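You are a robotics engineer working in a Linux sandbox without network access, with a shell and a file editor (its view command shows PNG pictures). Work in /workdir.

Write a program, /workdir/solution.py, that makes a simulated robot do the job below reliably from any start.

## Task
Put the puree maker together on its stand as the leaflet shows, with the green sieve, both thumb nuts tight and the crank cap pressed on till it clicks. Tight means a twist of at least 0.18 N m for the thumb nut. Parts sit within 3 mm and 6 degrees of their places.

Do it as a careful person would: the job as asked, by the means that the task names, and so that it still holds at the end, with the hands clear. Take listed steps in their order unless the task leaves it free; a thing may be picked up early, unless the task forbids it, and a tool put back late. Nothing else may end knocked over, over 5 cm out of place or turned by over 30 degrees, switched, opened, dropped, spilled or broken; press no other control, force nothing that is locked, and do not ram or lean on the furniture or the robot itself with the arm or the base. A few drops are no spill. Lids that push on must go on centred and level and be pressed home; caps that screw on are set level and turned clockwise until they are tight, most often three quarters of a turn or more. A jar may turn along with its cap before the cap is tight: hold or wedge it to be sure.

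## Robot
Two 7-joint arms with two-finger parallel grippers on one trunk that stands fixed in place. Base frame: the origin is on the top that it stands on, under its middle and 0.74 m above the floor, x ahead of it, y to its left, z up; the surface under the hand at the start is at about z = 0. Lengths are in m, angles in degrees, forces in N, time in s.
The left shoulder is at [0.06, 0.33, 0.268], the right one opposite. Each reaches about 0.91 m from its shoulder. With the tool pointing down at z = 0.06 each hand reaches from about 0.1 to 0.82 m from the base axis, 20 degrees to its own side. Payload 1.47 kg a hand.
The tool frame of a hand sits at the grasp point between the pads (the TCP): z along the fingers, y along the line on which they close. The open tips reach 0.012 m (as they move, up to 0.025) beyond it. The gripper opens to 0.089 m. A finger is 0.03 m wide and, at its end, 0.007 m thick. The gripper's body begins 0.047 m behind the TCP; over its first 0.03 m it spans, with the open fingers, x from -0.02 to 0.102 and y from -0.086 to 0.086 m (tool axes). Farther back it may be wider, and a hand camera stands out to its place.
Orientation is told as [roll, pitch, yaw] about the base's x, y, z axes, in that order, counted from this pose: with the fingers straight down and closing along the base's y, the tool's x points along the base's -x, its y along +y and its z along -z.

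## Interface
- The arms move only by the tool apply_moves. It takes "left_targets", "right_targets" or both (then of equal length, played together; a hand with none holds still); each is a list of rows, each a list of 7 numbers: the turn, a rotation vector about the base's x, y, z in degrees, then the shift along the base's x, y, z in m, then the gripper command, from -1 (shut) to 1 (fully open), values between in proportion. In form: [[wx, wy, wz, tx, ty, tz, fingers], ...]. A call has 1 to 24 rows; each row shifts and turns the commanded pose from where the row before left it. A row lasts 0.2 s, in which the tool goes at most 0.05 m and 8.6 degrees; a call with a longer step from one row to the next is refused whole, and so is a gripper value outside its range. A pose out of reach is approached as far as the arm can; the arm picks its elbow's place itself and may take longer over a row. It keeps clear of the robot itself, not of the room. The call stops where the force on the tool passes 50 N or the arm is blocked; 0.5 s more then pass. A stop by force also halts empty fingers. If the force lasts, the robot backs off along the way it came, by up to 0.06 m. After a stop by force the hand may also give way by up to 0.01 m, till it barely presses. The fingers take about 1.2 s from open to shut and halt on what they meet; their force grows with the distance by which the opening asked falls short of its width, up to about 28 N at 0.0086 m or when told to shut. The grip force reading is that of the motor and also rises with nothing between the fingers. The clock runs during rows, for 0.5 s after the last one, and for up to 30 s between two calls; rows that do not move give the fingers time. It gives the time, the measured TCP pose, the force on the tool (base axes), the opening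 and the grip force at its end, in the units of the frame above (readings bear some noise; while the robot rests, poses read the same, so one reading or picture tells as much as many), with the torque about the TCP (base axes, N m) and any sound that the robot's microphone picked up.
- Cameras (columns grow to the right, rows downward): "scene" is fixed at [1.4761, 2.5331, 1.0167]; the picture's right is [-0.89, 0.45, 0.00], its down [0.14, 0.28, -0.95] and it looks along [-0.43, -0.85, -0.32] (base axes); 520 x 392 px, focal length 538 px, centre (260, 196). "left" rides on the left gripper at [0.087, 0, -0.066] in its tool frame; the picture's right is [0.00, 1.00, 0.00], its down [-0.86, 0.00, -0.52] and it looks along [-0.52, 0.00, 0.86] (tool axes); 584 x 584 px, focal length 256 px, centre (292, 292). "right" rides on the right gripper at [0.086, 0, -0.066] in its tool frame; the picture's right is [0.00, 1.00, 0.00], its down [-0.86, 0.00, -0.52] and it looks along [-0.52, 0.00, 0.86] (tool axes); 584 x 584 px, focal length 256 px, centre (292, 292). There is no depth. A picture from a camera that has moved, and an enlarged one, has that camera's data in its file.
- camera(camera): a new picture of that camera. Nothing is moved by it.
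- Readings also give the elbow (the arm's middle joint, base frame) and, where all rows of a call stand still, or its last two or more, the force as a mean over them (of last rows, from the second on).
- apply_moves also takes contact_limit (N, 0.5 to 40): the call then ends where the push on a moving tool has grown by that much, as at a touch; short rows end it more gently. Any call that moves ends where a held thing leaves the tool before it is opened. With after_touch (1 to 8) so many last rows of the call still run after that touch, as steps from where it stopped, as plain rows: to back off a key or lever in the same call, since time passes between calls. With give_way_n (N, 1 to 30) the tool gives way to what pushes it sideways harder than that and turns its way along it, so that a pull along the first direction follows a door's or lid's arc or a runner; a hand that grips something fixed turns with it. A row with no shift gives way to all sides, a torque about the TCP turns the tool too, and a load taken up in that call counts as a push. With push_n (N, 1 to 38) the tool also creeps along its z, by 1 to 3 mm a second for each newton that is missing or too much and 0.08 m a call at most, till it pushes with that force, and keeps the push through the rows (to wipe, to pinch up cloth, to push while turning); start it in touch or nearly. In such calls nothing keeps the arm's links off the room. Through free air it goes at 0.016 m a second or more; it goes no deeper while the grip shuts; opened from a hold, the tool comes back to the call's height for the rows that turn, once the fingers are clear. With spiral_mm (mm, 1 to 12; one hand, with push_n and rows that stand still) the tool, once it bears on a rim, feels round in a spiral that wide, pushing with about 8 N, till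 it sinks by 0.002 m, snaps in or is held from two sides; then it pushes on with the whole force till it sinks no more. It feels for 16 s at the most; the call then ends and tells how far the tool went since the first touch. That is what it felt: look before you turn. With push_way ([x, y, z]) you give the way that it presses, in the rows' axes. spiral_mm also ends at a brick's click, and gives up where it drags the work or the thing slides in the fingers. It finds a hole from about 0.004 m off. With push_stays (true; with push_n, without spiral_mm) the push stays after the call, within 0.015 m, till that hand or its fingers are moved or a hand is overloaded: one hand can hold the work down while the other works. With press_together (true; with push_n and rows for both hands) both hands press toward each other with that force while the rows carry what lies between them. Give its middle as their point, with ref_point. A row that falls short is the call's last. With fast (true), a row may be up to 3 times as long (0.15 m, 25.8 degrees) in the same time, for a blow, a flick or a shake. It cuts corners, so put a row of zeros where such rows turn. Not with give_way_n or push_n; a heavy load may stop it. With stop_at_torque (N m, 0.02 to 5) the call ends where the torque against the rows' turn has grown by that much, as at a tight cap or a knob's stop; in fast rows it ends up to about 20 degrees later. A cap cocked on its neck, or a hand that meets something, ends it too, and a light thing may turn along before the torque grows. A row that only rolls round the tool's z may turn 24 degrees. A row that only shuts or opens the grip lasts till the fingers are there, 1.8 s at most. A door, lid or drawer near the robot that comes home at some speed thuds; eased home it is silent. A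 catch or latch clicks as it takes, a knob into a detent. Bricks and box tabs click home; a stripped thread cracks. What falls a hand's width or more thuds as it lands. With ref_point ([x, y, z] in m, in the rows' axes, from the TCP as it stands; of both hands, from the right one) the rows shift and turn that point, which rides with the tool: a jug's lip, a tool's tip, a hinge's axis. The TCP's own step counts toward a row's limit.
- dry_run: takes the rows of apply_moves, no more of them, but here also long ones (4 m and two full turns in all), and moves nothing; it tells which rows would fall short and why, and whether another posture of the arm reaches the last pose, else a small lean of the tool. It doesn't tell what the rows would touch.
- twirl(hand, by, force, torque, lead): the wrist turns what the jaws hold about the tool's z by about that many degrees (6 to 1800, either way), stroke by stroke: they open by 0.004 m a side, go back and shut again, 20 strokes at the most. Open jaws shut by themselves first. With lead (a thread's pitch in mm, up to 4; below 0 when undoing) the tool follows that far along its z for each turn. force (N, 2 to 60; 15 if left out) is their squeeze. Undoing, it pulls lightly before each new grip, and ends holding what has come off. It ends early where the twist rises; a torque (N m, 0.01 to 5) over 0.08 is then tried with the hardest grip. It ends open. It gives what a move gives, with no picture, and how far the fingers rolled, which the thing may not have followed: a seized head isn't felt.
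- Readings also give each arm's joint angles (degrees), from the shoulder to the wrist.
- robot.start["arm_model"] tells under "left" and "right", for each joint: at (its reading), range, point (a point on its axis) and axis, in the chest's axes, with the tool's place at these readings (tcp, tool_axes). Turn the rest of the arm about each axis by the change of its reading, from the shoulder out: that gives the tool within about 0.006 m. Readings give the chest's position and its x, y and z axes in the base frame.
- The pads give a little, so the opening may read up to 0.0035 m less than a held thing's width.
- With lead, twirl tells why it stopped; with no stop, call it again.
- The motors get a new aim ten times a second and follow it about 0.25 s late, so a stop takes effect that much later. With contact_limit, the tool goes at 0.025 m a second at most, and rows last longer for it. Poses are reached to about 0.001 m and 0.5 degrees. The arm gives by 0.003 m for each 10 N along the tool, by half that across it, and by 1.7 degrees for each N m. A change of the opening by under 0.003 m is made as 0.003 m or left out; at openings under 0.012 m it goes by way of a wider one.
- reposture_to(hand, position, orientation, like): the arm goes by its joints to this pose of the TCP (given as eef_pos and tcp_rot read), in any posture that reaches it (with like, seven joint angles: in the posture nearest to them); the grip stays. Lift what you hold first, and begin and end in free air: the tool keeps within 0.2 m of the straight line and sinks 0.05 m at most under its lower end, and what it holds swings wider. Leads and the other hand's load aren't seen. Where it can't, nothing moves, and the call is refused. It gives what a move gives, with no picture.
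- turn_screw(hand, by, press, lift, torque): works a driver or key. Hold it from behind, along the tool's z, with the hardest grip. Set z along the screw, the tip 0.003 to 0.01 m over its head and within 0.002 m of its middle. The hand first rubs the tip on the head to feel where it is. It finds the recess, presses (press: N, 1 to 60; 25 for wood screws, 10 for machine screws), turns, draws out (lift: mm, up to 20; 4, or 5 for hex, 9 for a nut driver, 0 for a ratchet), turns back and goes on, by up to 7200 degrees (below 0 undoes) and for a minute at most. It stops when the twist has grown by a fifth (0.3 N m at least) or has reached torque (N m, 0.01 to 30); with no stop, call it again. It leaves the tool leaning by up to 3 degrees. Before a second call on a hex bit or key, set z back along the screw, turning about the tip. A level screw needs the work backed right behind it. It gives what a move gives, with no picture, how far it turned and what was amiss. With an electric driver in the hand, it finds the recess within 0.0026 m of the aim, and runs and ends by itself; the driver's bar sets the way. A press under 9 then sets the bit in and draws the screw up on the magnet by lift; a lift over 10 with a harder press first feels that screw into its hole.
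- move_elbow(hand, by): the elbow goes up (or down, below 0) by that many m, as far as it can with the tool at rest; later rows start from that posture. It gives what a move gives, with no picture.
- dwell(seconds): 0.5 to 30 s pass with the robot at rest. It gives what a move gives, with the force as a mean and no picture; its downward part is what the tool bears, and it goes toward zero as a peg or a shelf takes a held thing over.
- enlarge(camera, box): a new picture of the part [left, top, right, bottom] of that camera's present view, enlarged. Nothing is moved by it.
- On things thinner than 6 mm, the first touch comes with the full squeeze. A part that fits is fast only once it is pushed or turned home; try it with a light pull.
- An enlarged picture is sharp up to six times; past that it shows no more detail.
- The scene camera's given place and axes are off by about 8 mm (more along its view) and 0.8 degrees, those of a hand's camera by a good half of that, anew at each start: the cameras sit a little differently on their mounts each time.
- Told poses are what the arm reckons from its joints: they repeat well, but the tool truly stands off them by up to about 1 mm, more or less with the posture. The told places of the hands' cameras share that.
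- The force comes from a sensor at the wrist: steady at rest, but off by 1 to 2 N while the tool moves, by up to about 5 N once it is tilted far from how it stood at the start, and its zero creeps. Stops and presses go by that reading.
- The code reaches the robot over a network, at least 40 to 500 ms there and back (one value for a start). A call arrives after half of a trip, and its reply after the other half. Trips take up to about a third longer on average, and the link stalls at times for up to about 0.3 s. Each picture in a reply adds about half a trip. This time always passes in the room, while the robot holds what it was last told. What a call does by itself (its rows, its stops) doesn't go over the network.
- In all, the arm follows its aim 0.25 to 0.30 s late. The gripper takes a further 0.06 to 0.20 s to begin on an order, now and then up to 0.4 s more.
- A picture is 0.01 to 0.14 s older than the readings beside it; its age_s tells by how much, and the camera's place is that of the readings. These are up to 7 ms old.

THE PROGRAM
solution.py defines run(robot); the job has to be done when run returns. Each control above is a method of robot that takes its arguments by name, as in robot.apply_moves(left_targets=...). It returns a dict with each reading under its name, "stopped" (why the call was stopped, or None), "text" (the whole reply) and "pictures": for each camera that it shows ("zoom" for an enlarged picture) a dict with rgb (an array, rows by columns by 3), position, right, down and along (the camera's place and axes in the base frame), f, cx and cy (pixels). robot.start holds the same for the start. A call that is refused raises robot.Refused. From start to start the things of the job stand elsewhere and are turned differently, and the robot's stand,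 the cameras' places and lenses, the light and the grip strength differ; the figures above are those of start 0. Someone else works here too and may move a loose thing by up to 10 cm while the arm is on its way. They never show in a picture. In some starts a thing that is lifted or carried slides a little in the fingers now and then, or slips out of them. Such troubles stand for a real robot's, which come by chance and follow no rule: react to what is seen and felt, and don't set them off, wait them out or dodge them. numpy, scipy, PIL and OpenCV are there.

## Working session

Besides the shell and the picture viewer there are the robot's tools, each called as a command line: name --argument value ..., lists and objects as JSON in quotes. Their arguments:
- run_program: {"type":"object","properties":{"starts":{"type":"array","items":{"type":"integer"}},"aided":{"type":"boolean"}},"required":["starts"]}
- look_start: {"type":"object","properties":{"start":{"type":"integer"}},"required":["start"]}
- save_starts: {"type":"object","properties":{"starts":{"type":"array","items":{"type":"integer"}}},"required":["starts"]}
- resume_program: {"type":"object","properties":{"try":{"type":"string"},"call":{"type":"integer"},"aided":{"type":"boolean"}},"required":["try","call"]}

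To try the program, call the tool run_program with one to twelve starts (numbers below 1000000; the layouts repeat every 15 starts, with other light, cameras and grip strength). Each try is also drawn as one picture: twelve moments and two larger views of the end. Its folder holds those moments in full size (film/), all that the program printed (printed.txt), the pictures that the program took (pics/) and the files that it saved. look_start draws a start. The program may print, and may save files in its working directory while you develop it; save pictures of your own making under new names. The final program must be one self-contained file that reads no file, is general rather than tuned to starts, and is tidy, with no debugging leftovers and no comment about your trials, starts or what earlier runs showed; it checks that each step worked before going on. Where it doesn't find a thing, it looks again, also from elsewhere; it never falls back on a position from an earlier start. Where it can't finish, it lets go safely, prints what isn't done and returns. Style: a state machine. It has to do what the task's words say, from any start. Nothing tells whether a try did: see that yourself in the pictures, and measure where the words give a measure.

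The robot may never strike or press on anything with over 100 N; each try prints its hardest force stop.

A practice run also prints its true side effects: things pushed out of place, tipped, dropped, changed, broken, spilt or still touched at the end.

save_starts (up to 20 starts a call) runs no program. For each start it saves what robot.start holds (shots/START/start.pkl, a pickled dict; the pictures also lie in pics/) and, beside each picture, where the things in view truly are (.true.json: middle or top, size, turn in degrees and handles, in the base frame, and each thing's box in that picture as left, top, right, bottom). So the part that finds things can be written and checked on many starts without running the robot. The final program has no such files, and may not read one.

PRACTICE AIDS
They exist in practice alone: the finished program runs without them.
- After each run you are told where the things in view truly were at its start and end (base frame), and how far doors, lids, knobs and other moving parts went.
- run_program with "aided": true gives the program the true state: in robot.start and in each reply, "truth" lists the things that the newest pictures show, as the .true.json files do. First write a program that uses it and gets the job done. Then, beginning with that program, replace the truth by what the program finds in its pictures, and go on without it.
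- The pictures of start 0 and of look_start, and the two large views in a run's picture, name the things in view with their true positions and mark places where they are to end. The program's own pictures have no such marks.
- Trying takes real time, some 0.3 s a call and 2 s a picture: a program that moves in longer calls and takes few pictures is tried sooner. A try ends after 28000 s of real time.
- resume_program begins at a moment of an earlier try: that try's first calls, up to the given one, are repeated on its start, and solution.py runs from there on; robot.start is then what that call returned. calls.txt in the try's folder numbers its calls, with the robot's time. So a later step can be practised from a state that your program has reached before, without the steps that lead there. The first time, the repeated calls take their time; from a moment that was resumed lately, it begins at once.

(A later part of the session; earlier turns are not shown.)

```bash
cd /workdir && cat src/a_base.py src/b_kin.py src/c_shape.py
```

```text
"""Assemble the puree maker on its stand, in the order of the leaflet.

The hand cameras find the parts by colour and shape and measure them by fitting outline models.
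Each camera is calibrated on the stand before its hand is used.  A state machine (class Job)
fetches one part after the other, seats it by sight and feel, and checks it before going on.
Lengths are in metres, angles in radians unless a name says otherwise.
"""
from copy import copy
from dataclasses import dataclass, field, replace
from functools import cached_property
from itertools import chain, islice, product

import cv2
import numpy as np
from scipy.spatial import Delaunay, cKDTree
from scipy.spatial.transform import Rotation

rad, deg = np.radians, np.degrees
UP = np.array([0.0, 0.0, 1.0])
TOOL_DOWN = np.diag([-1.0, 1.0, -1.0])


# ---------------------------------------------------------------- geometry

def norm(v):
    return np.linalg.norm(v, axis=-1)


def unit(v):
    return v / np.maximum(norm(v), 1e-12)[..., None]


def wrap(angle, period=2 * np.pi):
    return (angle + period / 2) % period - period / 2


def turn(axis, angle):
    """Rotation matrices about coordinate axis 0, 1 or 2, for one angle or an array of them."""
    angle = np.asarray(angle, float)
    i, j = (axis + 1) % 3, (axis + 2) % 3
    m = np.zeros(angle.shape + (3, 3))
    m[..., axis, axis] = 1
    m[..., i, i] = m[..., j, j] = np.cos(angle)
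    m[..., j, i] = np.sin(angle)
    m[..., i, j] = -m[..., j, i]
    return m


def rotvec(matrix):
    return Rotation.from_matrix(matrix).as_rotvec()


def rotmat(vector):
    return cv2.Rodrigues(np.asarray(vector, float))[0]


class Pose:
    """A rigid transform: position p and rotation R."""

    def __init__(self, p=(0, 0, 0), R=None):
        self.p = np.array(p, float)
        self.R = np.eye(3) if R is None else np.array(R, float)

    @staticmethod
    def level(x, y, z=0.0, yaw=0.0):
        return Pose((x, y, z), turn(2, yaw))

    def __matmul__(self, other):
        return Pose(self(other.p), self.R @ other.R)

    def __call__(self, points):
        return np.asarray(points) @ self.R.T + self.p

    def inverse(self):
        return Pose(-self.p @ self.R, self.R.T)

    def shifted(self, by):
        return Pose(self.p + by, self.R)

    def at_height(self, z):
        return Pose((self.p[0], self.p[1], z), self.R)

    def toward(self, other, share):
        return Pose(self.p + share * (other.p - self.p), rotmat(share * rotvec(other.R @ self.R.T)) @ self.R)

    @property
    def yaw(self):
        return np.arctan2(self.R[1, 0] - self.R[0, 1], self.R[0, 0] + self.R[1, 1])

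    @property
    def tilt(self):
        return np.arccos(np.clip(self.R[2, 2], -1, 1))


def tool_at(position, yaw):
    """The tool pointing down, its camera looking in the direction yaw."""
    return Pose(position, turn(2, yaw) @ TOOL_DOWN)


# ---------------------------------------------------------------- kinematics

HAND_CORNERS = np.array([(0, 0.05, 0.025), (0, -0.05, 0.025), (0.103, 0, -0.053), (-0.056, 0, -0.078),
                         (0, 0.09, -0.04), (0, -0.09, -0.04)])


class Arm:
    """Forward and closed-form inverse kinematics, with all joints counted about +z or +y."""

    def __init__(self, model, chest):
        points, axes = np.array(model["point"]), unit(np.array(model["axis"]))
        tcp, frame = np.array(model["tcp"]), np.array(model["tool_axes"]).T
        for i, reading in enumerate(rad(model["at"])):
            back = rotmat(-reading * axes[i])
            points[i + 1:] = (points[i + 1:] - points[i]) @ back.T + points[i]
            axes[i + 1:] = axes[i + 1:] @ back.T
            tcp, frame = back @ (tcp - points[i]) + points[i], back @ frame
        self.sign = np.sign(axes.sum(1))
        self.low, self.high = np.sort(rad(model["range"]) * self.sign[:, None]).T
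        self.shoulder = points[0] + chest
        self.upper, self.fore, self.hand = (
            link * (1, 0, 1) for link in (points[3] - points[0], points[4] - points[3], tcp - points[4]))
        self.flange = np.round(frame)

    def forward(self, q):
        """Elbow, wrist and TCP positions and the tool's rotation."""
        q = np.asarray(q)
        m = turn(2, q[..., 0]) @ turn(1, q[..., 1]) @ turn(2, q[..., 2])
        elbow = self.shoulder + m @ self.upper
        m = m @ turn(1, q[..., 3])
        wrist = elbow + m @ self.fore
        m = m @ turn(2, q[..., 4]) @ turn(1, q[..., 5])
        return elbow, wrist, wrist + m @ self.hand, m @ turn(2, q[..., 6]) @ self.flange

    def tool(self, q):
        return Pose(*self.forward(q)[2:])

    def lowest(self, q):
        """The height of the lowest point of the arm beyond its shoulder, over all the given postures."""
        elbow, wrist, tcp, frame = self.forward(q)
        hand = tcp[..., 2, None] + frame[..., 2, :] @ HAND_CORNERS.T
        return min(hand.min(), elbow[..., 2].min() - 0.06, wrist[..., 2].min() - 0.06)

    def limbs(self, q):
        """Spheres (x, y, z, radius) along the arm, from its foot to the gripper's body."""
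        elbow, wrist, tcp, frame = self.forward(q)
        joints = [self.shoulder * (1, 1, 0), self.shoulder, elbow, wrist, tcp - 0.25 * frame[:, 2],
                  tcp - 0.11 * frame[:, 2]]
        return np.concatenate([np.c_[np.linspace(a, b, n), np.full(n, r)] for a, b, n, r in zip(
            joints, joints[1:], (7, 7, 8, 2, 4), (0.065, 0.065, 0.055, 0.05, 0.05))])

    def postures(self, pose):
        """The joint angles that reach a pose, sampled over the last joint's range."""
        q7 = rad(np.arange(-170, 171, 5.0))
        m6 = pose.R @ self.flange.T @ turn(2, -q7)
        wrist, hinge = pose.p - self.shoulder - m6 @ self.hand, m6[..., 1]
        a, b = norm(self.upper), norm(self.fore)
        bend = (norm(wrist) ** 2 - a * a - b * b) / (2 * a * b)
        q4 = (np.arccos(bend.clip(-1, 1)) + np.arctan2(self.upper[0], self.upper[2])
              - np.arctan2(self.fore[0], self.fore[2]))
        elbow = turn(1, q4)
        line, forearm = unit(self.upper + elbow @ self.fore), elbow[..., 2]
        along = (line * forearm).sum(1)
        across = forearm - along[:, None] * line
        local = np.stack([line, unit(across), np.cross(line, unit(across))], -2)
        wrist = unit(wrist)
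        lean = (wrist * hinge).sum(1)
        side = hinge - lean[:, None] * wrist
        swivel = -along * lean / np.maximum(norm(across) * norm(side), 1e-9)
        possible = (abs(bend) < 1) & (abs(swivel) < 1)
        rest = np.sqrt((1 - swivel ** 2).clip(0))[:, None] * np.cross(wrist, unit(side))
        found = []
        for branch in (1, -1):
            out = swivel[:, None] * unit(side) + branch * rest
            m3 = np.stack([wrist, out, np.cross(wrist, out)], -1) @ local
            n = np.swapaxes(m3 @ elbow, 1, 2) @ m6
            q5, q6 = np.arctan2(-n[:, 0, 1], n[:, 1, 1]), np.arctan2(-n[:, 2, 0], n[:, 2, 2])
            for s in (1, -1):
                q = np.c_[np.arctan2(s * m3[:, 1, 2], s * m3[:, 0, 2]), s * np.arccos(m3[:, 2, 2].clip(-1, 1)),
                          np.arctan2(s * m3[:, 2, 1], -s * m3[:, 2, 0]), q4, q5, q6, q7]
                found.append(q[possible & ((q > self.low) & (q < self.high)).all(1)])
        return np.concatenate(found)

    def strain(self, q):
        """A cost that grows near the joints' ends, with a stretched arm and with the elbow's swivel."""
        room = np.minimum(q - self.low, self.high - q)
        near_end = (np.maximum(0, 1 - room / rad([25, 35, 25, 14, 12, 15, 35])) ** 2).sum(-1)
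        stretched = np.maximum(0, 1 - (q[..., 3] - rad(22)) / rad(35)) ** 2
        swivel = np.sin(q[..., 4]) ** 2 + 0.3 * q[..., 2] ** 2
        return 4 * near_end + 4 * stretched + swivel


# ---------------------------------------------------------------- shapes

FAR, ALL, NEAR = -1, 0, 1
# Colour weights under which a face is brighter than what lies around it.
YELLOW, GREEN, RED, WHITE = (0.5, 0.5, -1.2), (-1, 1, 0), (1, -1.2, 0), (0, 0, 1)
STEEL, BLACK, PALE = (-0.3, 0, 1), (-0.5, -0.5, 0), (1, 0, 0)


def arc(radius, z, angles, x=0.0, y=0.0):
    return np.stack(np.broadcast_arrays(x + radius * np.cos(angles), y + radius * np.sin(angles), z), 1)


def disc(radius, z, x=0.0, y=0.0, sides=None):
    """A polygon whose sides touch the circle, the first of them facing +x."""
    sides = sides or 4 * int(np.clip(radius / 0.0012, 4, 18))
    return arc(radius / np.cos(np.pi / sides), z, (np.arange(sides) - 0.5) * 2 * np.pi / sides, x, y)


def hole(*args, **options):
    return disc(*args, **options)[::-1]


def slab(x0, x1, half_width, z, corner=0.0):
    quarter = np.linspace(0, np.pi / 2, 4 if corner else 1)
    w = half_width - corner
    centres = [(x1 - corner, w), (x0 + corner, w), (x0 + corner, -w), (x1 - corner, -w)]
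    return np.concatenate([arc(corner, z, quarter + k * np.pi / 2, *c) for k, c in enumerate(centres)])


@dataclass
class Solid:
    """A convex prism under a counter-clockwise outline; a clockwise outline is a hole.

    Its top edge shows in the given tone on the side named by rim, its lower edge if foot is set.
    With a taper its foot is so many times as wide as its top.
    """
    top: np.ndarray
    low: float = 0.0
    tone: tuple = None
    rim: int = FAR
    foot: bool = False
    taper: float = 1.0

    @property
    def filled(self):
        return cv2.contourArea(self.top[:, :2].astype(np.float32), oriented=True) > 0

    @cached_property
    def corners(self):
        middle = self.top.mean(0)
        return np.r_[self.top, (middle + self.taper * (self.top - middle)) * (1, 1, 0) + self.low * UP]

    def border(self):
        """Points along the outline and the outward normals there."""
        sides = np.roll(self.top, -1, 0) - self.top
        spacing = np.clip(norm(sides).sum() / 40, 0.001, 0.006)
        counts = np.maximum(1, np.round(norm(sides) / spacing)).astype(int)
        shares = np.concatenate([(np.arange(n) + 0.5) / n for n in counts])
        sides = np.repeat(sides, counts, 0)
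        return np.repeat(self.top, counts, 0) + shares[:, None] * sides, unit(np.cross(sides, UP))

    def covers(self, points):
        outline = (1000 * self.top[:, :2]).astype(np.float32)
        inside = [cv2.pointPolygonTest(outline, tuple(1000 * p[:2]), True) > -0.5 for p in points]
        return np.array(inside) & (points[:, 2] > self.low - 0.001) & (points[:, 2] < self.top[:, 2].max() + 0.001)


@dataclass(eq=False)
class Rest:
    """A way of lying on the table: rolled about the thing's own axis, then tipped over about y (degrees)."""
    tip: float
    roll: float
    pose: Pose


class Shape:
    """The model of a thing, made of solids.

    It is searched for by its colour on a map of the given level and cell size.
    Its form repeats after so many degrees, 0 if it is round.  Fits start from each of its spins (degrees).
    Besides standing upright it can lie as given in `falls`, by tip and roll.
    """

    def __init__(self, colour, level, cell, repeat, *solids, spins=(0,), falls=()):
        self.colour, self.level, self.cell, self.repeat = colour, level, cell, rad(repeat)
        self.spins = [Pose.level(0, 0, 0, spin) for spin in rad(spins)]
        self.solids = [solid for solid in solids if solid.filled]
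        self.holes = [solid for solid in solids if not solid.filled]
        self.cloud = np.concatenate([solid.border()[0] for solid in self.solids])
        self.corners = np.concatenate([solid.corners for solid in self.solids])
        self.radius = norm(self.cloud[:, :2]).max()
        self.rests = [Rest(0, 0, Pose())] + [self.rest(*fall) for fall in falls]
        edges = []
        for solid in solids:
            if solid.tone is None:
                continue
            points, normals = solid.border()
            for line, side in [(points, solid.rim)] + solid.foot * [(points * (1, 1, 0) + solid.low * UP, NEAR)]:
                free = np.ones(len(line), bool)
                for other in self.solids:
                    if other is not solid and solid.filled:
                        free &= ~other.covers(line)
                edges.append(np.c_[line, normals, np.tile((*solid.tone, side), (len(line), 1))][free])
        self.points, self.normals, self.tones, self.sides = np.split(np.concatenate(edges), [3, 6, 9], 1)

    def rest(self, tip, roll):
        R = turn(1, rad(tip)) @ turn(2, rad(roll))
        points = self.corners @ R.T
        return Rest(tip, roll, Pose(-points.min(0) - np.ptp(points, axis=0) * (0.5, 0.5, 0), R))

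    def yaws(self, rest, cell):
        """The directions in which it has to be tried on a map of that cell size."""
        period = 2 * np.pi if rest.tip % 180 else self.repeat
        return np.linspace(0, period, int(period * self.radius / (2.5 * cell)) + 1, False)

    def template(self, pose, eye, cell):
        """A kernel that answers to the thing's outline on a bare surround, as an eye sees it on the map."""
        def cells(points):
            rays = pose(points) - eye
            return (eye + rays * (self.level - eye[2]) / rays[:, 2:])[:, :2] / cell

        half = int(abs(cells(self.corners)).max()) + 6
        plan = np.zeros((2, 2 * half + 1, 2 * half + 1), np.uint8)
        mouths = [hole.top for hole in self.holes if (pose.inverse()(eye)[2] > 0) == (hole.top[0, 2] > 0)]
        for layer, outlines in zip(plan, ([solid.corners for solid in self.solids], mouths)):
            for outline in outlines:
                hull = cv2.convexHull(np.round(16 * (cells(outline) + half)).astype(np.int32))
                cv2.fillConvexPoly(layer, hull, 1, shift=4)
        inside = (cv2.distanceTransform(plan[0], cv2.DIST_L2, 3) > 1.2) & (plan[1] == 0)
        away = cv2.distanceTransform(1 - plan[0], cv2.DIST_L2, 3)
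        around = (away > 0.5) & (away < 4.5)
        return (inside / inside.sum() - around / around.sum()).astype(np.float32) / 2


POST, STUD_TIP = 0.085, 0.1428
ENDS = (-POST, POST)
LOBES = np.linspace(0, 2 * np.pi, 48, False)
BLADE = Pose(0.002 * UP, turn(0, rad(21)))(
    np.r_[arc(0.038, 0.0, rad(np.linspace(0, 72, 7))), [(0.008, 0.008, 0), (0.008, 0, 0)]])

STAND = Shape(
    "mint", 0.012, 0.005, 180,
    Solid(slab(-0.1148, 0.1148, 0.0648, 0.011, 0.025), 0, GREEN),
    Solid(disc(0.0422, 0.0176), 0.012, PALE), Solid(hole(0.038, 0.0176), 0.012, PALE),
    *(Solid(disc(0.0042, 0.0134, x, y), 0.012, (1, -1, 0), foot=True) for x in ENDS for y in (-0.042, 0.042)),
    *(Solid(disc(0.0074, 0.1117, x), 0.012, WHITE, NEAR) for x in ENDS),
    *(Solid(disc(0.004, STUD_TIP, x), 0.1117) for x in ENDS))
BOWL = Shape("yellow", 0.045, 0.004, 0, Solid(disc(0.05, 0.052), 0, YELLOW, taper=0.78), Solid(hole(0.034, 0.003)))
HOPPER = Shape(
    "light", 0.05, 0.004, 180,
    Solid(disc(0.064, 0.05), 0, WHITE, taper=0.69), Solid(hole(0.04, 0.003)),
    *(Solid(slab(x, x + 0.023, 0.011, 0.0497), 0.044, WHITE) for x in (-POST, POST - 0.023)),
    *(Solid(disc(0.013, 0.05, x), 0.044, WHITE, ALL) for x in ENDS),
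    *(Solid(hole(0.0045, 0.05, x), 0.044, WHITE, ALL) for x in ENDS), spins=(0, -3, 3))
SIEVE, COARSE_SIEVE = (
    Shape(colour, 0.003, 0.004, 0, Solid(disc(0.0408, 0.0027), 0.0003, tone, foot=True),
          Solid(disc(0.0065, 0.018)))
    for colour, tone in (("green", GREEN), ("red", RED)))
PADDLE = Shape(
    "dark", 0.012, 0.0025, 120,
    *(Solid(BLADE @ turn(2, rad(k)).T, 0, BLACK, ALL) for k in (0, 120, 240)),
    Solid(disc(0.012, 0.021)), Solid(disc(0.0055, 0.076)), Solid(disc(0.0027, 0.088), 0.076, STEEL, ALL),
    falls=[(111, roll) for roll in (0, 30, 60, 90)])
BAR = Shape(
    "light", 0.007, 0.0025, 180,
    Solid(slab(-POST, POST, 0.0076, 0.0067), 0, STEEL, ALL),
    Solid(disc(0.0123, 0.0158), 0, STEEL, ALL), Solid(hole(0.0063, 0.0158), 0, STEEL, ALL),
    *(Solid(disc(0.0114, 0.0073, x), 0, STEEL, ALL) for x in ENDS),
    *(Solid(hole(0.0045, 0.0073, x), 0, STEEL, ALL) for x in ENDS))
NUT = Shape(
    "dark", 0.012, 0.002, 45,
    Solid(arc(0.0137 + 0.0006 * np.cos(8 * LOBES), 0.0162, LOBES), 0.006, BLACK, foot=True), Solid(disc(0.008, 0.006)),
    spins=(0, -15, 15), falls=[(90, 0), (180, 0)])
CRANK = Shape(
    "red", 0.012, 0.0025, 360,
    Solid(disc(0.012, 0.012), 0, RED, foot=True), Solid(hole(0.0051, 0.012, sides=6), 0, PALE, ALL),
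    Solid(slab(0, 0.06, 0.008, 0.0068), 0.0008, RED, foot=True),
    Solid(disc(0.0098, 0.0375, 0.052), 0.007, RED), Solid(disc(0.005, 0.04, 0.052), 0.0375, taper=1.9),
    falls=[(90, 90), (90, -90)])
CAP = Shape(
    "light", 0.015, 0.002, 0,
    Solid(disc(0.0115, 0.0157), 0, STEEL, foot=True), Solid(disc(0.008, 0.019), 0.0157, taper=1.4),
    Solid(hole(0.005, 0.0)), falls=[(90, 0), (180, 0)])
CROCK = Shape("blue", 0.075, 0.005, 0, Solid(disc(0.073, 0.085), 0, STEEL))
```

```bash
cd /workdir && cat src/d_view.py src/e_scene.py
```

```text
# ---------------------------------------------------------------- seeing

WOOD = np.array([147.0, 110.0, 74.5], np.float32)
CUBE = np.array([(x, y, z) for x in (0, 1) for y in (0, 1) for z in (0, 1)])
BALL = np.concatenate([arc(np.cos(a), np.sin(a), rad(np.arange(0, 360, 30))) for a in rad([-60, -30, 0, 30, 60])])
NEARBY = 0.035
PLANAR = (0.01, 0.01, 1e-6, 1e-6, 1e-6, 0.3)
MAST = np.array([(0, 0, z, 0.045) for z in np.arange(0, 0.6, 0.04)])


def ramp(x, zero, one):
    return np.clip((x - zero) / (one - zero), 0, 1)


def tip_depth(width):
    """How far the fingertips reach beyond the TCP at an opening."""
    return np.interp(width, [0, 0.011, 0.027, 0.045, 0.068, 0.089], [0.0247, 0.0253, 0.0252, 0.0238, 0.0197, 0.0124])


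def gripper_boxes(width):
    """The fingers and the body as boxes (lowest and highest corner) in the tool frame."""
    w, tip = width / 2, tip_depth(width)
    finger = np.array([[(-0.015, w, -0.05), (0.015, w + 0.007, tip)],
                       [(-0.015, w, -0.05), (0.015, w + 0.013, tip - 0.009)],
                       [(-0.017, w, -0.05), (0.017, w + 0.03, tip - 0.038)],
                       [(-0.02, w, -0.06), (0.02, w + 0.046, tip - 0.052)]])
    body = [[(-0.03, -0.052, -0.085), (0.03, 0.052, -0.047)]]
    return np.concatenate([finger, np.sort(finger * (1, -1, 1), 1), body])


def told_pose(picture):
    axes = np.c_[picture["right"], picture["down"], picture["along"]]
    return Pose(picture["position"], Rotation.from_matrix(axes).as_matrix())


class View:
    """One picture of a hand camera, with the spheres (x, y, z, radius) that the arms filled then."""

    def __init__(self, picture, hand, limbs):
        self.told = told_pose(picture)
        self.f, self.centre = picture["f"], np.array([picture["cx"], picture["cy"]]) - 0.5
        self.raw = cv2.GaussianBlur(np.asarray(picture["rgb"], np.float32), (0, 0), 0.8)
        self.hand, self.tool, self.width, self.limbs = hand, hand.pose, hand.width, limbs

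    @property
    def camera(self):
        return self.told @ self.hand.mount

    def pixels(self, local):
        return self.centre + self.f * local[..., :2] / np.maximum(local[..., 2:], 0.004)

    def project(self, points):
        return self.pixels(self.camera.inverse()(points))

    def sample(self, image, pixels):
        pixels = pixels.astype(np.float32)
        return cv2.remap(image, pixels[..., 0], pixels[..., 1], cv2.INTER_LINEAR)

    def cover(self, mask, points, margin=2):
        """Clear the mask where the convex hull of the points shows."""
        pixels = self.project(points).clip(-20000, 20000)
        hull = cv2.convexHull(np.round(pixels).astype(np.int32))
        cv2.fillConvexPoly(mask, hull, 0)
        cv2.polylines(mask, [hull], True, 0, 2 * margin)

    def open_part(self):
        """A mask of the pixels that the gripper does not hide."""
        mask = np.ones(self.raw.shape[:2], np.float32)
        for low, high in gripper_boxes(self.width):
            self.cover(mask, self.tool(low + CUBE * (high - low)), 4)
        return mask

    def open_table(self):
        """A mask of the pixels that no part of the robot hides."""
        mask = self.open_part()
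        mask[:2], mask[-2:], mask[:, :2], mask[:, -2:] = 0, 0, 0, 0
        for sphere in np.r_[self.limbs, MAST]:
            if self.camera.inverse()(sphere[:3])[2] > sphere[3] + 0.03:
                self.cover(mask, sphere[:3] + sphere[3] * BALL)
        return mask

    @cached_property
    def colours(self):
        """How much each pixel belongs to each class of colour."""
        rgb = self.raw * self.hand.gain
        log, light = np.log(rgb + 8), rgb.mean(2)
        a, b = log[..., 0] - log[..., 1], log[..., 2] - log[..., 1]
        found = {
            "yellow": ramp(b, -0.65, -0.9) * ramp(a, -0.2, -0.05),
            "red": ramp(a, 0.42, 0.6),
            "green": ramp(a, -0.1, -0.3) * ramp(b, -0.15, -0.23),
            "mint": ramp(a, -0.11, -0.19) * ramp(b, -0.25, -0.17) * ramp(b, 0.1, 0.02) * ramp(light, 55, 75),
            "blue": ramp(b - a, 0.2, 0.4) * ramp(b, 0.05, 0.12)}
        plain = 1 - np.max(list(found.values()), 0)
        warm = ramp(a - b, 0.2, 0.45)
        found["dark"] = plain * np.maximum((1 - warm) * ramp(light, 105, 80), ramp(light, 55, 40))
        found["light"] = plain * (1 - warm) * ramp(light, 80, 105)
        found["wood"] = plain * warm * ramp(light, 40, 55)
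        return found

    def edges(self, shape, local, reach, mask):
        """Search across the shape's visible edges, the shape standing at `local` in the camera frame.

        Gives the model points, the edge pixels, their normals, and where an edge was found.
        """
        points, normals = local(shape.points), shape.normals @ local.R.T
        facing = -(unit(points) * normals).sum(1)
        pixels = self.pixels(points)
        along = unit(self.pixels(points + 1e-4 * np.cross(local.R[:, 2], normals)) - pixels)
        across = along[:, ::-1] * (1, -1)
        across *= np.sign(((self.pixels(points + 1e-4 * normals) - pixels) * across).sum(1))[:, None]
        span = np.clip(reach * self.f / np.median(points[:, 2]), 3, 60)
        steps = np.arange(-span - 1, span + 1.1, 0.5)
        usable = (shape.sides[:, 0] * facing > -0.03) & (self.sample(mask, pixels[None])[0] > 0.99)
        lines = pixels[:, None] + across[:, None] * steps[:, None]
        colours = sum(self.sample(self.raw, lines + k * along[:, None]) for k in (-1.5, 0, 1.5)) / 3
        profile = (colours * self.hand.gain * shape.tones[:, None]).sum(2)
        clear = self.sample(mask, lines) > 0.99
        drop = (profile[:, :-4] - profile[:, 4:]) * clear[:, :-4] * clear[:, 4:]
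        steps, rows = steps[2:-2], np.arange(len(points))
        best = np.argmax(drop * np.exp(-0.5 * (steps / span) ** 2), 1).clip(1, len(steps) - 2)
        a, b, c = (drop[rows, best + k] for k in (-1, 0, 1))
        offset = steps[best] + 0.5 * np.clip((c - a) / np.maximum(2 * (2 * b - a - c), 1e-6), -1, 1)
        strong = b > np.minimum(5, 1.5 + 0.05 * colours.mean((1, 2)))
        return shape.points[usable], (pixels + across * offset[:, None])[usable], across[usable], strong[usable]


def fit(shape, views, place, spread, reaches):
    """Fit the parameters x of place(x, view), the shape's pose in that view's camera frame.

    They start at 0 with the given spread.  Gives them, and the share of the edges that agree.
    """
    x, spread = np.zeros(len(spread)), np.array(spread)
    masks = [view.open_part() for view in views]
    for reach in reaches:
        found = [view.edges(shape, place(x, view), reach, mask) for view, mask in zip(views, masks)]
        strong = np.concatenate([edges[3] for edges in found])
        if strong.sum() < 10:
            return x, 0.0
        scale = np.concatenate([np.full(len(edges[0]), place(x, view).p[2] / view.f)
                                for view, edges in zip(views, found)])

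        def misses(x):
            return scale * np.concatenate([((view.pixels(place(x, view)(points)) - at) * normals).sum(1)
                                           for view, (points, at, normals, _) in zip(views, found)])

        noise = np.maximum(0.5 * scale, 0.0001)
        for _ in range(4):
            miss = misses(x)
            slope = np.stack([(misses(x + 1e-3 * step) - miss) / 1e-3 for step in np.diag(spread)], 1)
            weight = strong / noise ** 2 / (1 + (miss / np.maximum(noise, reach / 4)) ** 2) ** 2
            weight *= 30 * len(views) / strong.sum()
            x = x - spread * np.linalg.solve(slope.T * weight @ slope + np.eye(len(x)),
                                             slope.T * weight @ miss + x / spread)
    return x, np.mean(strong & (abs(misses(x)) < 3 * noise + 0.0001))


def nudge(x):
    """The pose given by a shift and a rotation vector."""
    return Pose(x[:3], rotmat(x[3:6]))


def locate(shape, views, guess, spread=PLANAR, reaches=(0.006, 0.003, 0.0015, 0.0007, 0.0005)):
    """A shape's pose near a guess, and the share of its edges that agree."""
    spread = np.array(spread) * (1, 1, 1, 1, 1, 1 if shape.repeat else 1e-6)
    found = []
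    for start in (guess @ spin for spin in shape.spins):
        x, quality = fit(shape, views, lambda x, view: view.camera.inverse() @ start @ nudge(x), spread, reaches)
        found.append((start @ nudge(x), quality))
    return max(found, key=lambda item: item[1])


def match(shape, rests, views, masks, middle, half, cell=None):
    """The best score, pose and rest of a shape lying on the table within a square about a point.

    Only in a small square is it known from where the views see it, so that its sides count.
    """
    cell, middle = cell or shape.cell, middle * (1, 1, 0)
    steps = np.arange(-half - shape.radius - 0.03, half + shape.radius + 0.03, cell)
    grid = np.stack(np.broadcast_arrays(middle[0] + steps, middle[1] + steps[:, None], shape.level), -1)
    plans = np.array([view.sample((view.colours[shape.colour] - view.colours["wood"]) * mask, view.project(grid))
                      for view, mask in zip(views, masks)])
    rows, columns = np.nonzero(plans.max(0) > 0.5)
    best = 0.0, Pose(), rests[0]
    if not len(rows):
        return best
    pad = int(shape.radius / cell) + 6
    part = np.s_[max(rows.min() - pad, 0):rows.max() + pad, max(columns.min() - pad, 0):columns.max() + pad]
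    allowed = (abs(grid[part] - middle)[..., :2] <= half).all(2)
    eyes = [view.camera.p - middle if half <= NEARBY else 10 * UP for view in views]
    for rest in rests:
        for yaw in shape.yaws(rest, cell):
            pose = Pose.level(0, 0, 0, yaw) @ rest.pose
            scores = allowed * np.mean([
                cv2.filter2D(plan[part], -1, shape.template(pose, eye, cell), borderType=cv2.BORDER_CONSTANT)
                for plan, eye in zip(plans, eyes)], 0)
            if scores.max() > best[0]:
                best = scores.max(), pose.shifted(grid[part].reshape(-1, 3)[scores.argmax()] * (1, 1, 0)), rest
    return best


# ---------------------------------------------------------------- the table

def sheet(across, up):
    """Points in the plane of the leaflet, whose frame lies mid its lower edge with x to the back."""
    across, up = (grid.ravel() for grid in np.meshgrid(across, up))
    return np.c_[0.155 * up, 0.21 * across, 0.265 * up]


LEAFLET_HULL = np.r_[sheet([-1, 1], [0, 1]), slab(0, 0.2, 0.21, 0.0)]
LEAFLET_CLOUD = np.r_[sheet(np.linspace(-1, 1, 22), np.linspace(0, 1, 18)), Solid(slab(0, 0.2, 0.21, 0.01)).border()[0]]


def find_leaflet(views, stand):
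    """The pose of the leaflet, which faces the stand, and how well it fits."""
    maps = [(view.colours["light"] - view.colours["wood"]) * view.open_table() for view in views]

    def best(candidates, inset):
        span = np.linspace(0.05, 0.95, 6)
        inner = np.r_[sheet([inset - 1, 1 - inset], span), sheet(2 * span - 1, [inset, 1 - inset])]
        outer = np.r_[sheet([-inset - 1, 1 + inset], span), sheet(2 * span - 1, [-inset, 1 + inset])]
        points = np.r_[inner, outer * (1, 1, 0) + np.maximum(outer[:, 2:], 0) * UP]
        points = points @ np.swapaxes(turn(2, candidates[:, 2]), 1, 2) + candidates[:, None] * (1, 1, 0)
        seen = sum(view.sample(paper, view.project(points)) for view, paper in zip(views, maps))
        scores = (seen[:, :len(inner)] - seen[:, len(inner):]).mean(1)
        return candidates[scores.argmax()], scores.max()

    way, distance, skew = (grid.ravel() for grid in np.meshgrid(
        rad(np.arange(0, 360, 6)), np.arange(0.12, 0.5, 0.03), rad(np.arange(-48, 49, 8))))
    found, score = best(np.c_[stand.p[:2] + distance[:, None] * np.c_[np.cos(way), np.sin(way)], way + skew], 0.15)
    around = np.stack(np.meshgrid(*[np.arange(-3, 4)] * 3), -1).reshape(-1, 3)
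    for step in (0.008, 0.003):
        found, _ = best(found + around * (step, step, 3 * step), 10 * step)
    return Pose.level(*found[:2], 0, found[2]), score


@dataclass(eq=False)
class Thing:
    """A thing, where it is, and how it lies there; its rest is None while that is in doubt."""
    name: str
    shape: Shape
    rest: Rest
    pose: Pose = None
    mounted: bool = False
    false_spots: list = field(default_factory=list)

    @property
    def hulls(self):
        return [self.pose(solid.corners) for solid in self.shape.solids]

    @property
    def cloud(self):
        return self.pose(self.shape.corners if self.pose.tilt > 0.5 else self.shape.cloud)

    @property
    def middle(self):
        return self.pose(self.rest.pose.inverse().p) if self.rest else self.cloud.mean(0)


class Scene:
    """What is known of the things on the table."""

    def __init__(self, feet):
        self.leaflet, self.feet = None, feet
        self.columns = np.concatenate([disc(radius, z, *foot, sides=40) for z in np.arange(0.02, 0.2, 0.03)
                                       for foot, radius in [((0, 0), 0.038)] + [(foot, 0.072) for foot in feet]])
        self.things = [Thing(name, shape, shape.rests[0]) for name, shape in (
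            ("stand", STAND), ("crock", CROCK), ("hopper", HOPPER), ("bowl", BOWL), ("green sieve", SIEVE),
            ("red sieve", COARSE_SIEVE), ("bridge bar", BAR), ("paddle", PADDLE), ("crank", CRANK),
            ("first thumb nut", NUT), ("second thumb nut", NUT), ("crank cap", CAP))]
        self.stand = self.things[0]
        self.stand.mounted = True

    def __getitem__(self, name):
        return next(thing for thing in self.things if thing.name == name)

    def search(self, thing, views, masks, middle=None, half=0.6, least=0.6):
        """Where a thing shows best in the views, or None; by default anywhere below the cameras."""
        shape, found = thing.shape, []
        rests = [thing.rest] if thing.rest else shape.rests
        for view, mask in zip(views, masks):
            mask = mask.copy()
            for spot in thing.false_spots:
                view.cover(mask, spot)
            score, pose, rest = match(shape, rests, [view], [mask], view.camera.p if middle is None else middle, half)
            if score > 0.45 and half > NEARBY:
                score, pose, rest = match(shape, rests, [view], [mask], pose(rest.pose.inverse().p), NEARBY)
            found.append((score, pose, rest, view))
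        score, pose, rest, view = max(found, key=lambda item: item[0])
        if score < least:
            return None
        refined, quality = (pose, 0) if rest.tip else locate(shape, [view], pose)
        return refined if quality > 0.5 else pose

    def find_stand(self, views):
        """Find the stand and the leaflet, whose side of it is its back; False unless both show."""
        pose = self.search(self.stand, views, [view.open_table() for view in views])
        if pose is None:
            return False
        self.leaflet, score = find_leaflet(views, pose)
        note("leaflet", score)
        self.stand.pose = pose @ Pose.level(0, 0, 0, np.pi * (pose.inverse()(self.leaflet.p)[1] < 0))
        return score > 2

    def update(self, views):
        """Find the things on the table: where they were, else close by, else anywhere; large ones first.

        Gives those that have turned up or moved.
        """
        masks, moved = [view.open_table() for view in views], []

        def cover(hulls):
            for (view, mask), hull in product(zip(views, masks), hulls):
                view.cover(mask, hull)

        def shows(thing):
            return max(view.sample(mask, view.project(thing.cloud[None])).mean() for view, mask in zip(views, masks))

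        cover([self.leaflet(LEAFLET_HULL)] + [hull for thing in self.things if thing.mounted for hull in thing.hulls])
        pending = [thing for thing in self.things if not thing.mounted]
        for half in (0.015, 0.13, None):
            for thing in [thing for thing in pending if (thing.pose is None) == (half is None)]:
                before, shape = thing.pose, thing.shape
                if before is None:
                    found = self.search(thing, views, masks)
                else:
                    found = self.search(thing, views, masks, thing.middle, half, 0.6 if shows(thing) > 0.9 else 0.8)
                if found is None:
                    continue
                if before and found.tilt < 0.5:
                    spin = wrap(found.yaw - before.yaw, shape.repeat) if shape.repeat else 0
                    found = Pose.level(*found.p, before.yaw + spin)
                if before is None or norm(found(shape.cloud) - before(shape.cloud)).max() > 0.012:
                    moved.append(thing)
                thing.pose = found
                pending.remove(thing)
                cover(thing.hulls)
        return moved

    def obstacles(self, but=None):
        """Points on the tops of all things but one."""
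        clouds = [thing.cloud for thing in self.things if thing.pose and thing is not but]
        return np.concatenate(clouds + [self.leaflet(LEAFLET_CLOUD), self.columns])

    def free_spots(self, thing, count=6):
        """Places on the table with room all round for a thing and the hand, the best first."""
        known = np.array([*self.feet, self.leaflet.p[:2], *(other.pose.p[:2] for other in self.things if other.pose)])
        spots = np.stack(np.meshgrid(np.arange(0, 0.7, 0.02), np.arange(-0.7, 0.7, 0.02)), -1).reshape(-1, 2)
        spots = spots[Delaunay(known).find_simplex(spots) >= 0]
        points = np.r_[self.obstacles(but=thing), self.stand.pose.at_height(0.07)(HOPPER.cloud)]
        need = np.maximum(thing.shape.radius + 0.025, np.where(points[:, 2] > 0.06, 0.09, 0.05))
        room = (norm(spots[:, None] - points[:, :2]) - need).min(1)
        reach = np.min([abs(norm(spots - foot) - 0.38) for foot in self.feet], 0)
        merit = 4 * np.minimum(room, 0.03) - reach - 0.3 * norm(spots - self.stand.pose.p[:2])
        chosen = []
        for spot in spots[np.argsort(-merit)][room[np.argsort(-merit)] > -0.015]:
            if len(chosen) < count and all(norm(spot - other) > 0.05 for other in chosen):
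                chosen.append(spot)
        return chosen
```

```bash
cd /workdir && cat src/f_hand.py src/g_plan.py
```

```text
# ---------------------------------------------------------------- the hands

FULL_OPENING = 0.089
CEILING = 0.305  # Nothing on the table stands nearly as high.
SIDES = {"left": 1, "right": -1}
# Parked, each hand is out at its side and the shoulder's housing points to the back.
PARKED = {"left": rad([-70, 0, 160, 85, 0, 95, 0]), "right": rad([-90, 0, 0, 85, 0, 95, 0])}


class Hand:
    """One arm with its gripper and camera, its latest readings, and the postures that did not work out."""

    def __init__(self, robot, side, team):
        self.robot, self.side, self.team = robot, side, team
        self.arm = Arm(robot.start["arm_model"][side], robot.start["chest position"])
        self.mount, self.gain, self.stand = Pose(), np.ones(3, np.float32), None
        self.shunned = []
        self.read(robot.start)
        self.grip = min(1.0, 2 * self.width / FULL_OPENING - 1)
        self.first_picture = robot.start["pictures"][side]
        self.lens = self.pose.inverse() @ told_pose(self.first_picture)

    def read(self, reply):
        side = self.side
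        turned = Rotation.from_euler("xyz", reply[side + "_tcp_rot"], degrees=True)
        self.pose = Pose(reply[side + "_eef_pos"], turned.as_matrix() @ TOOL_DOWN)
        self.q = rad(reply[side + "_joint angles"]) * self.arm.sign
        self.force, self.width = np.array(reply[side + "_contact_force"]), reply[side + "_width"]
        self.reply = reply

    def call(self, control, **arguments):
        """Run a control of the robot; True unless it was stopped."""
        self.read(getattr(self.robot, control)(**arguments))
        return not self.reply["stopped"]

    def rows(self, path, step):
        rows, here = [], self.pose
        for goal in path:
            shift, spin = goal.p - here.p, deg(rotvec(goal.R @ here.R.T))
            count = int(max(1, np.ceil(norm(shift) / step), np.ceil(norm(spin) / 8)))
            rows += [np.r_[spin / count, shift / count, self.grip].tolist()] * count
            here = goal
        return rows

    def play(self, rows, **options):
        return all(self.call("apply_moves", **{self.side + "_targets": rows[i:i + 24]}, **options)
                   for i in range(0, len(rows), 24))

    def move(self, *path, step=0.04, **options):
        """Follow a path of poses; True if the hand got to its end."""
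        return self.play(self.rows(path, step), **options) and self.near(path[-1], 0.004, 2.5)

    def stay(self, count=1, **options):
        return self.play([[0, 0, 0, 0, 0, 0, self.grip]] * count, **options)

    def can_follow(self, *path):
        rows = [[*deg(rotvec(b.R @ a.R.T)).tolist(), *(b.p - a.p).tolist(), self.grip]
                for a, b in zip((self.pose, *path), path)]
        try:
            return "fall short" not in self.robot.dry_run(**{self.side + "_targets": rows})["text"]
        except self.robot.Refused:
            return False

    def touch(self, goal, force=5):
        """Go slowly toward a pose; True if something was met on the way."""
        return not self.play(self.rows([goal], 0.04), contact_limit=force)

    def near(self, goal, distance, angle):
        return norm(goal.p - self.pose.p) < distance and norm(rotvec(goal.R @ self.pose.R.T)) < rad(angle)

    def set_opening(self, width):
        self.grip = float(np.clip(2 * width / FULL_OPENING - 1, -1, 1))
        self.stay()

    def reposture(self, q):
        """Go by the joints to a posture, by way of upright ones if the arm would dip; False if that fails."""
        def upright(q):
            return np.array([q[0], 0, q[2], rad(85), 0, rad(95), q[6]])

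        def lowest(stops):
            return min(CEILING, *(self.arm.lowest(np.linspace(a, b, 25)) for a, b in zip(stops, stops[1:])))

        stops = max(([self.q, *vias, q] for vias in (
            [], [upright(q)], [upright(self.q)], [upright(self.q), upright(q)])), key=lowest)
        note("  reposture", self.side, len(stops), lowest(stops), deg(self.q).round(), deg(q).round()) if lowest(stops) < CEILING else None
        return all(self.swing_to(stop) for stop in stops[1:])

    def swing_to(self, q):
        """Turn the joints evenly to a posture, in legs that keep the tool near a straight line."""
        track = self.arm.forward(np.linspace(self.q, q, 25))[2]
        legs = int(np.ceil(np.sqrt(norm(track - np.linspace(track[0], track[-1], 25)).max() / 0.1)))
        for via in np.linspace(self.q, q, legs + 1)[1:]:
            goal = self.arm.tool(via)
            try:
                if not self.call("reposture_to", hand=self.side, position=goal.p.tolist(),
                                 orientation=Rotation.from_matrix(goal.R @ TOOL_DOWN).as_euler("xyz", True).tolist(),
                                 like=deg(via * self.arm.sign).tolist()):
                    return False
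            except self.robot.Refused:
                return False
        return True

    def balance(self, views):
        """Set the camera's colour gain by the wood of the table."""
        table = np.stack(np.meshgrid(np.arange(0.1, 0.5, 0.01), np.arange(-0.4, 0.4, 0.01), 0), -1).reshape(1, -1, 3)
        rgb = np.concatenate([view.sample(view.raw, view.project(table))[0] for view in views])
        self.gain = WOOD / np.median(rgb[(rgb[:, 0] > 1.08 * rgb[:, 1]) & (rgb[:, 1] > 1.08 * rgb[:, 2])], 0)

    def frame(self, points, margin):
        """The square part of the camera's picture that shows the points."""
        picture = self.first_picture
        local = (self.pose @ self.lens @ self.mount).inverse()(points)
        scale, size = picture["f"] / np.maximum(local[:, 2:], 0.02), len(picture["rgb"])
        pixels = (picture["cx"], picture["cy"]) + scale * local[:, :2]
        low, high = (pixels - scale * margin).min(0).clip(0, size), (pixels + scale * margin).max(0).clip(0, size)
        width = int(np.clip((high - low).max(), size / 6 + 1, size))
        left, top = np.clip((low + high - width) / 2, 0, size - width).astype(int).tolist()
        return [left, top, left + width, top + width]

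    def look(self, points=None, margin=0.008):
        """A view of the hand's camera, enlarged on the points if some are given."""
        if points is None:
            picture = self.robot.camera(camera=self.side)["pictures"][self.side]
        else:
            picture = self.robot.enlarge(camera=self.side, box=self.frame(points, margin))["pictures"]["zoom"]
        self.pose = told_pose(picture) @ self.lens.inverse()
        return View(picture, self, np.concatenate([hand.arm.limbs(hand.q) for hand in self.team]))


# ---------------------------------------------------------------- planning

ALOFT, HOVER = 0.36, 0.09
ROUND = tuple(range(0, 360, 15))
BULK = np.array([[(0.03, -0.016, 0), (0.103, 0.016, -0.053)],
                 [(-0.056, -0.045, 0), (0.0, 0.045, -0.078)],
                 [(-0.05, -0.055, 0), (0.05, 0.055, -0.15)]])


@dataclass
class Grasp:
    """The tool's pose in a part's frame, the width that the fingers read there, and a cost."""
    tool: Pose
    width: float
    cost: float

    @property
    def opening(self):
        return self.width + 0.018


def rim_grasps(radius, z, slope, ways, leans=(0,)):
    """Grasps on a sloping wall, with the fingertips at that radius and height."""
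    wall = Pose((radius, 0, z), turn(1, rad(slope)))
    return [Grasp(Pose(R=turn(2, rad(way))) @ wall @ Pose(R=turn(0, rad(lean)))
                  @ tool_at(tip_depth(0.005) * UP, rad(side)), 0.005, abs(lean) / 10)
            for way in ways for side in (90, -90) for lean in leans]


def pinch_grasps(width, z, yaws, offsets=(0,), leans=(0,)):
    """Grasps from above with the fingertips at height z, leaning about the closing line."""
    return [Grasp(Pose((x, 0, z + 0.015 * abs(np.sin(rad(lean)))), turn(2, rad(yaw)) @ turn(1, rad(lean)))
                  @ tool_at(tip_depth(width) * UP, 0), width, abs(lean) / 10)
            for yaw in yaws for x in offsets for lean in leans]


@dataclass
class Step:
    """How one part is taken and where it belongs.

    x, z and yaws (degrees) give its place on the stand.  It can first touch at the height `entry`
    above that place, and slides down by itself to the height `rest`.
    The spare grasps only serve to take it out of a tight spot; a step without yaws does only that.
    """
    name: str
    x: float
    z: float
    yaws: tuple
    entry: float
    rest: float
    grasps: list
    spare: list

    def places(self, stand):
        return [stand @ Pose.level(self.x, 0, self.z, yaw) for yaw in rad(self.yaws)]


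LEANS = (-24, -13, 13, 24)
ANY_LEAN = (0, *LEANS)
FLATS = np.arange(16) * 22.5
BETWEEN_EARS, BESIDE_EARS = (75, 90, 105, 255, 270, 285), (45, 60, 120, 135, 225, 240, 300, 315)
STEPS = [
    Step("bowl", 0, 0.012, ROUND, 0.008, 0,
         rim_grasps(0.0458, 0.034, 9, ROUND), rim_grasps(0.0458, 0.034, 9, ROUND, (-18, 18))),
    Step("hopper", 0, 0.0675, (0, 180), 0.032, 0,
         rim_grasps(0.054, 0.0345, 29, BETWEEN_EARS), rim_grasps(0.054, 0.0345, 29, BESIDE_EARS)),
    Step("green sieve", 0, 0.0705, ROUND, 0.014, 0, pinch_grasps(0.013, 0.005, ROUND, leans=ANY_LEAN), []),
    Step("paddle", 0, 0.0735, (0, 120, 240), 0.016, 0, pinch_grasps(0.011, 0.036, ROUND, leans=ANY_LEAN), []),
    Step("bridge bar", 0, 0.1175, (0, 180), 0.045, 0,
         pinch_grasps(0.016, 0.0015, (0, 180), (-0.031, 0.031)),
         pinch_grasps(0.016, 0.0015, (0, 180), (-0.031, 0.031), LEANS)
         + pinch_grasps(0.016, 0.0015, (0, 180), (-0.055, 0.055), ANY_LEAN)),
    *(Step(which + " thumb nut", x, 0.1255, ROUND, 0.018, 0.0075,
           pinch_grasps(0.0275, 0.004, FLATS), pinch_grasps(0.0275, 0.004, FLATS, leans=LEANS))
      for which, x in zip(("first", "second"), ENDS)),
    Step("crank", 0, 0.1375, (-60,), 0.025, 0,
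         pinch_grasps(0.0245, 0.002, (0, 180)),
         pinch_grasps(0.0245, 0.002, (0, 180), leans=LEANS) + pinch_grasps(0.02, 0.018, ROUND, (0.052,), ANY_LEAN)),
    Step("crank cap", 0, 0.1495, ROUND, 0.013, 0.005,
         pinch_grasps(0.023, 0.004, ROUND), pinch_grasps(0.023, 0.004, ROUND, leans=LEANS))]


def clearance(tool, width, points):
    """The least distance from the hand, and all that lies behind it, to points it could touch."""
    boxes = np.concatenate([gripper_boxes(width), BULK])
    boxes[:, 0, 2] = -0.3
    lowest = tool(boxes[0, 1] * (CUBE * (2, 2, 0) - (1, 1, -1)))[:, 2].min()
    points = points[(points[:, 2] > lowest - 0.001) & (norm(points[:, :2] - tool.p[:2]) < 0.25)]
    local = tool.inverse()(points)[:, None]
    return norm(np.maximum(0, np.maximum(boxes[:, 0] - local, local - boxes[:, 1]))).min(initial=0.1)


def crowding(tool, width, points):
    """A cost for little room round the hand, infinite where it would not fit."""
    room = clearance(tool, width, points)
    return np.inf if room < 0.003 else 16 * max(0, 1 - room / 0.018) ** 3


def posture_for(hand, pose, like=None):
    """The best joint angles for a pose and their cost; near the given ones, if any."""
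    arm = hand.arm
    q = arm.postures(pose)
    q = q[abs(q[:, 4]) < rad(100)]
    if not len(q):
        return None, np.inf
    elbow, wrist = arm.forward(q)[:2]
    cost = arm.strain(q) + 30 * np.maximum(0, 0.33 - elbow[:, 2])
    limbs = np.r_[np.linspace(elbow, wrist, 6), np.linspace(wrist, pose((0, 0, -0.25)), 3)][..., :2]
    for column, radius in (((0, 0), 0.08), (arm.shoulder[:2] * (1, -1), 0.13)):
        cost += 10 * np.maximum(0, 1 - (norm(limbs - column).min(0) - radius) / 0.05) ** 2
    wrist_line = pose(np.linspace(-0.06, -0.3, 9)[:, None] * UP)
    cost += 10 * ramp(norm(wrist_line - arm.shoulder * (1, -1, 1)).min(), 0.195, 0.17) ** 2
    if like is not None:
        cost += (np.maximum(0, abs(q - like) - rad([15, 60, 15, 70, 30, 60, 20])) ** 2).sum(1) * 4
    return q[cost.argmin()], cost.min()


def aloft(hand, pose):
    """A pose high above the given one, drawn in or out to where the arm is at ease."""
    out = (pose.p - hand.arm.shoulder) * (1, 1, 0)
    return pose.shifted(unit(out) * min(0, 0.6 - norm(out))).at_height(ALOFT)


def backed(tool, distance):
    return tool.shifted(-distance * tool.R[:, 2])


@dataclass
class Plan:
    """A hand, its grasp, the part's goal (aside, or on the stand), and the postures on the way."""
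    cost: float
    hand: Hand
    grasp: Grasp
    goal: Pose
    aside: bool
    pick: np.ndarray
    place: np.ndarray
    stage: np.ndarray = None


def make_plans(step, thing, scene, hands):
    """The ways to bring a part to its place, or else to a spot with more room, best first."""
    points, known = scene.obstacles(but=thing), {}

    def rate(hand, part, grasp, rise):
        tool = part @ grasp.tool
        key = (hand.side, *np.round(tool.p, 3), *np.round(tool.R, 2).ravel())
        if key not in known:
            known[key] = None, crowding(tool, grasp.opening, points)
            if known[key][1] < np.inf:
                q, cost = posture_for(hand, tool)
                if q is not None:
                    cost += posture_for(hand, backed(tool, HOVER).shifted(rise * UP), q)[1] / 2
                    cost += sum(5 * ramp(deg(abs(q - other).max()), 40, 10) for other in hand.shunned)
                known[key] = q, known[key][1] + cost
        return known[key]

    def plans_for(hand, grasps, goals, aside):
        picks = [(*rate(hand, thing.pose, grasp, 0.08), grasp) for grasp in grasps]
        for pick, pick_cost, grasp in sorted(picks, key=lambda p: p[1] + p[2].cost)[:8 if aside else 40]:
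            for goal in goals if pick_cost < np.inf else ():
                place, place_cost = rate(hand, goal, grasp, 0)
                cost = 5 * aside + grasp.cost + pick_cost + place_cost
                if cost < np.inf:
                    yield Plan(cost + 0.15 * abs(place - pick).sum(), hand, grasp, goal, aside, pick, place)

    def staged(plans):
        for plan in sorted(plans, key=lambda plan: plan.cost):
            hover = backed(thing.pose @ plan.grasp.tool, HOVER)
            stage = aloft(plan.hand, hover)
            plan.stage, cost = posture_for(plan.hand, stage, plan.pick)
            if cost < 20 and all(clearance(hover.toward(stage, share), plan.grasp.opening, points) > 0.003
                                 for share in np.linspace(0, 1, 8)):
                yield plan

    direct = [plan for hand in hands for plan in plans_for(hand, step.grasps, step.places(hand.stand), False)]
    yield from staged(plan for plan in direct if plan.cost < 7)
    spots = [Pose.level(*spot, 0, yaw) for spot in scene.free_spots(thing) for yaw in rad(ROUND[::3])]
    aside = [plan for hand in hands for plan in plans_for(hand, step.grasps + step.spare, spots, True)]
    yield from staged([plan for plan in direct if plan.cost >= 7] + aside)


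def early_steps(scene, hands):
    """Steps that set aside the parts which would be much harder to get at when their turn comes."""
    def cost(step, scene):
        return next((plan.cost for plan in make_plans(step, scene[step.name], scene, hands)), 100)

    later, steps = copy(scene), []
    later.things = [copy(thing) for thing in scene.things]
    for step in STEPS:
        aside = replace(step, yaws=())
        if scene[step.name].pose and (delayed := cost(step, later)) > 9 and cost(aside, scene) < delayed - 1.5:
            steps.append(aside)
        later[step.name].pose = step.places(scene.stand.pose)[0]
    return steps


def carry_paths(plan, start, end, held, shape, points):
    """Level ways for the tool from above start to above end that keep hand and part clear, low ones first."""
    shares = np.linspace(0, 1, 13)
    _, _, swept, frames = plan.hand.arm.forward(plan.pick + shares[:, None] * (plan.place - plan.pick))
    swing = np.unwrap([Pose(R=frame @ frames[0].T).yaw for frame in frames])[-1]
    swing += wrap(Pose(R=end.R @ start.R.T).yaw - swing)
    line = start.p + shares[:, None] * (end.p - start.p)
    bow = swept - swept[0] - shares[:, None] * (swept[-1] - swept[0])
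    under = start.p[2] - (start @ held).p[2]
    for level in np.arange(max(start.p[2], end.p[2]) - under, 0.33, 0.02):
        tall = points[points[:, 2] > level - 0.02]
        tree = cKDTree(tall[:, :2])

        def room(tool):
            return min(tree.query((tool @ held)(shape.cloud)[:, :2])[0].min(), clearance(tool, plan.grasp.width, tall))

        for way, turns in product((line + bow, line), (shares, ramp(shares, 0.4, 1), ramp(shares, 0, 0.6))):
            path = [Pose(p, turn(2, swing * share) @ start.R).at_height(level + under) for p, share in zip(way, turns)]
            first, last = room(path[0]), room(path[-1])
            if all(room(tool) > min(0.02, 0.7 * first + 0.3 * norm(tool.p - path[0].p),
                                    0.7 * last + 0.3 * norm(tool.p - path[-1].p)) and min(first, last) > 0.005
                   for a, b in zip(path, path[1:]) for tool in (a.toward(b, k / 4) for k in range(4))):
                yield path
```

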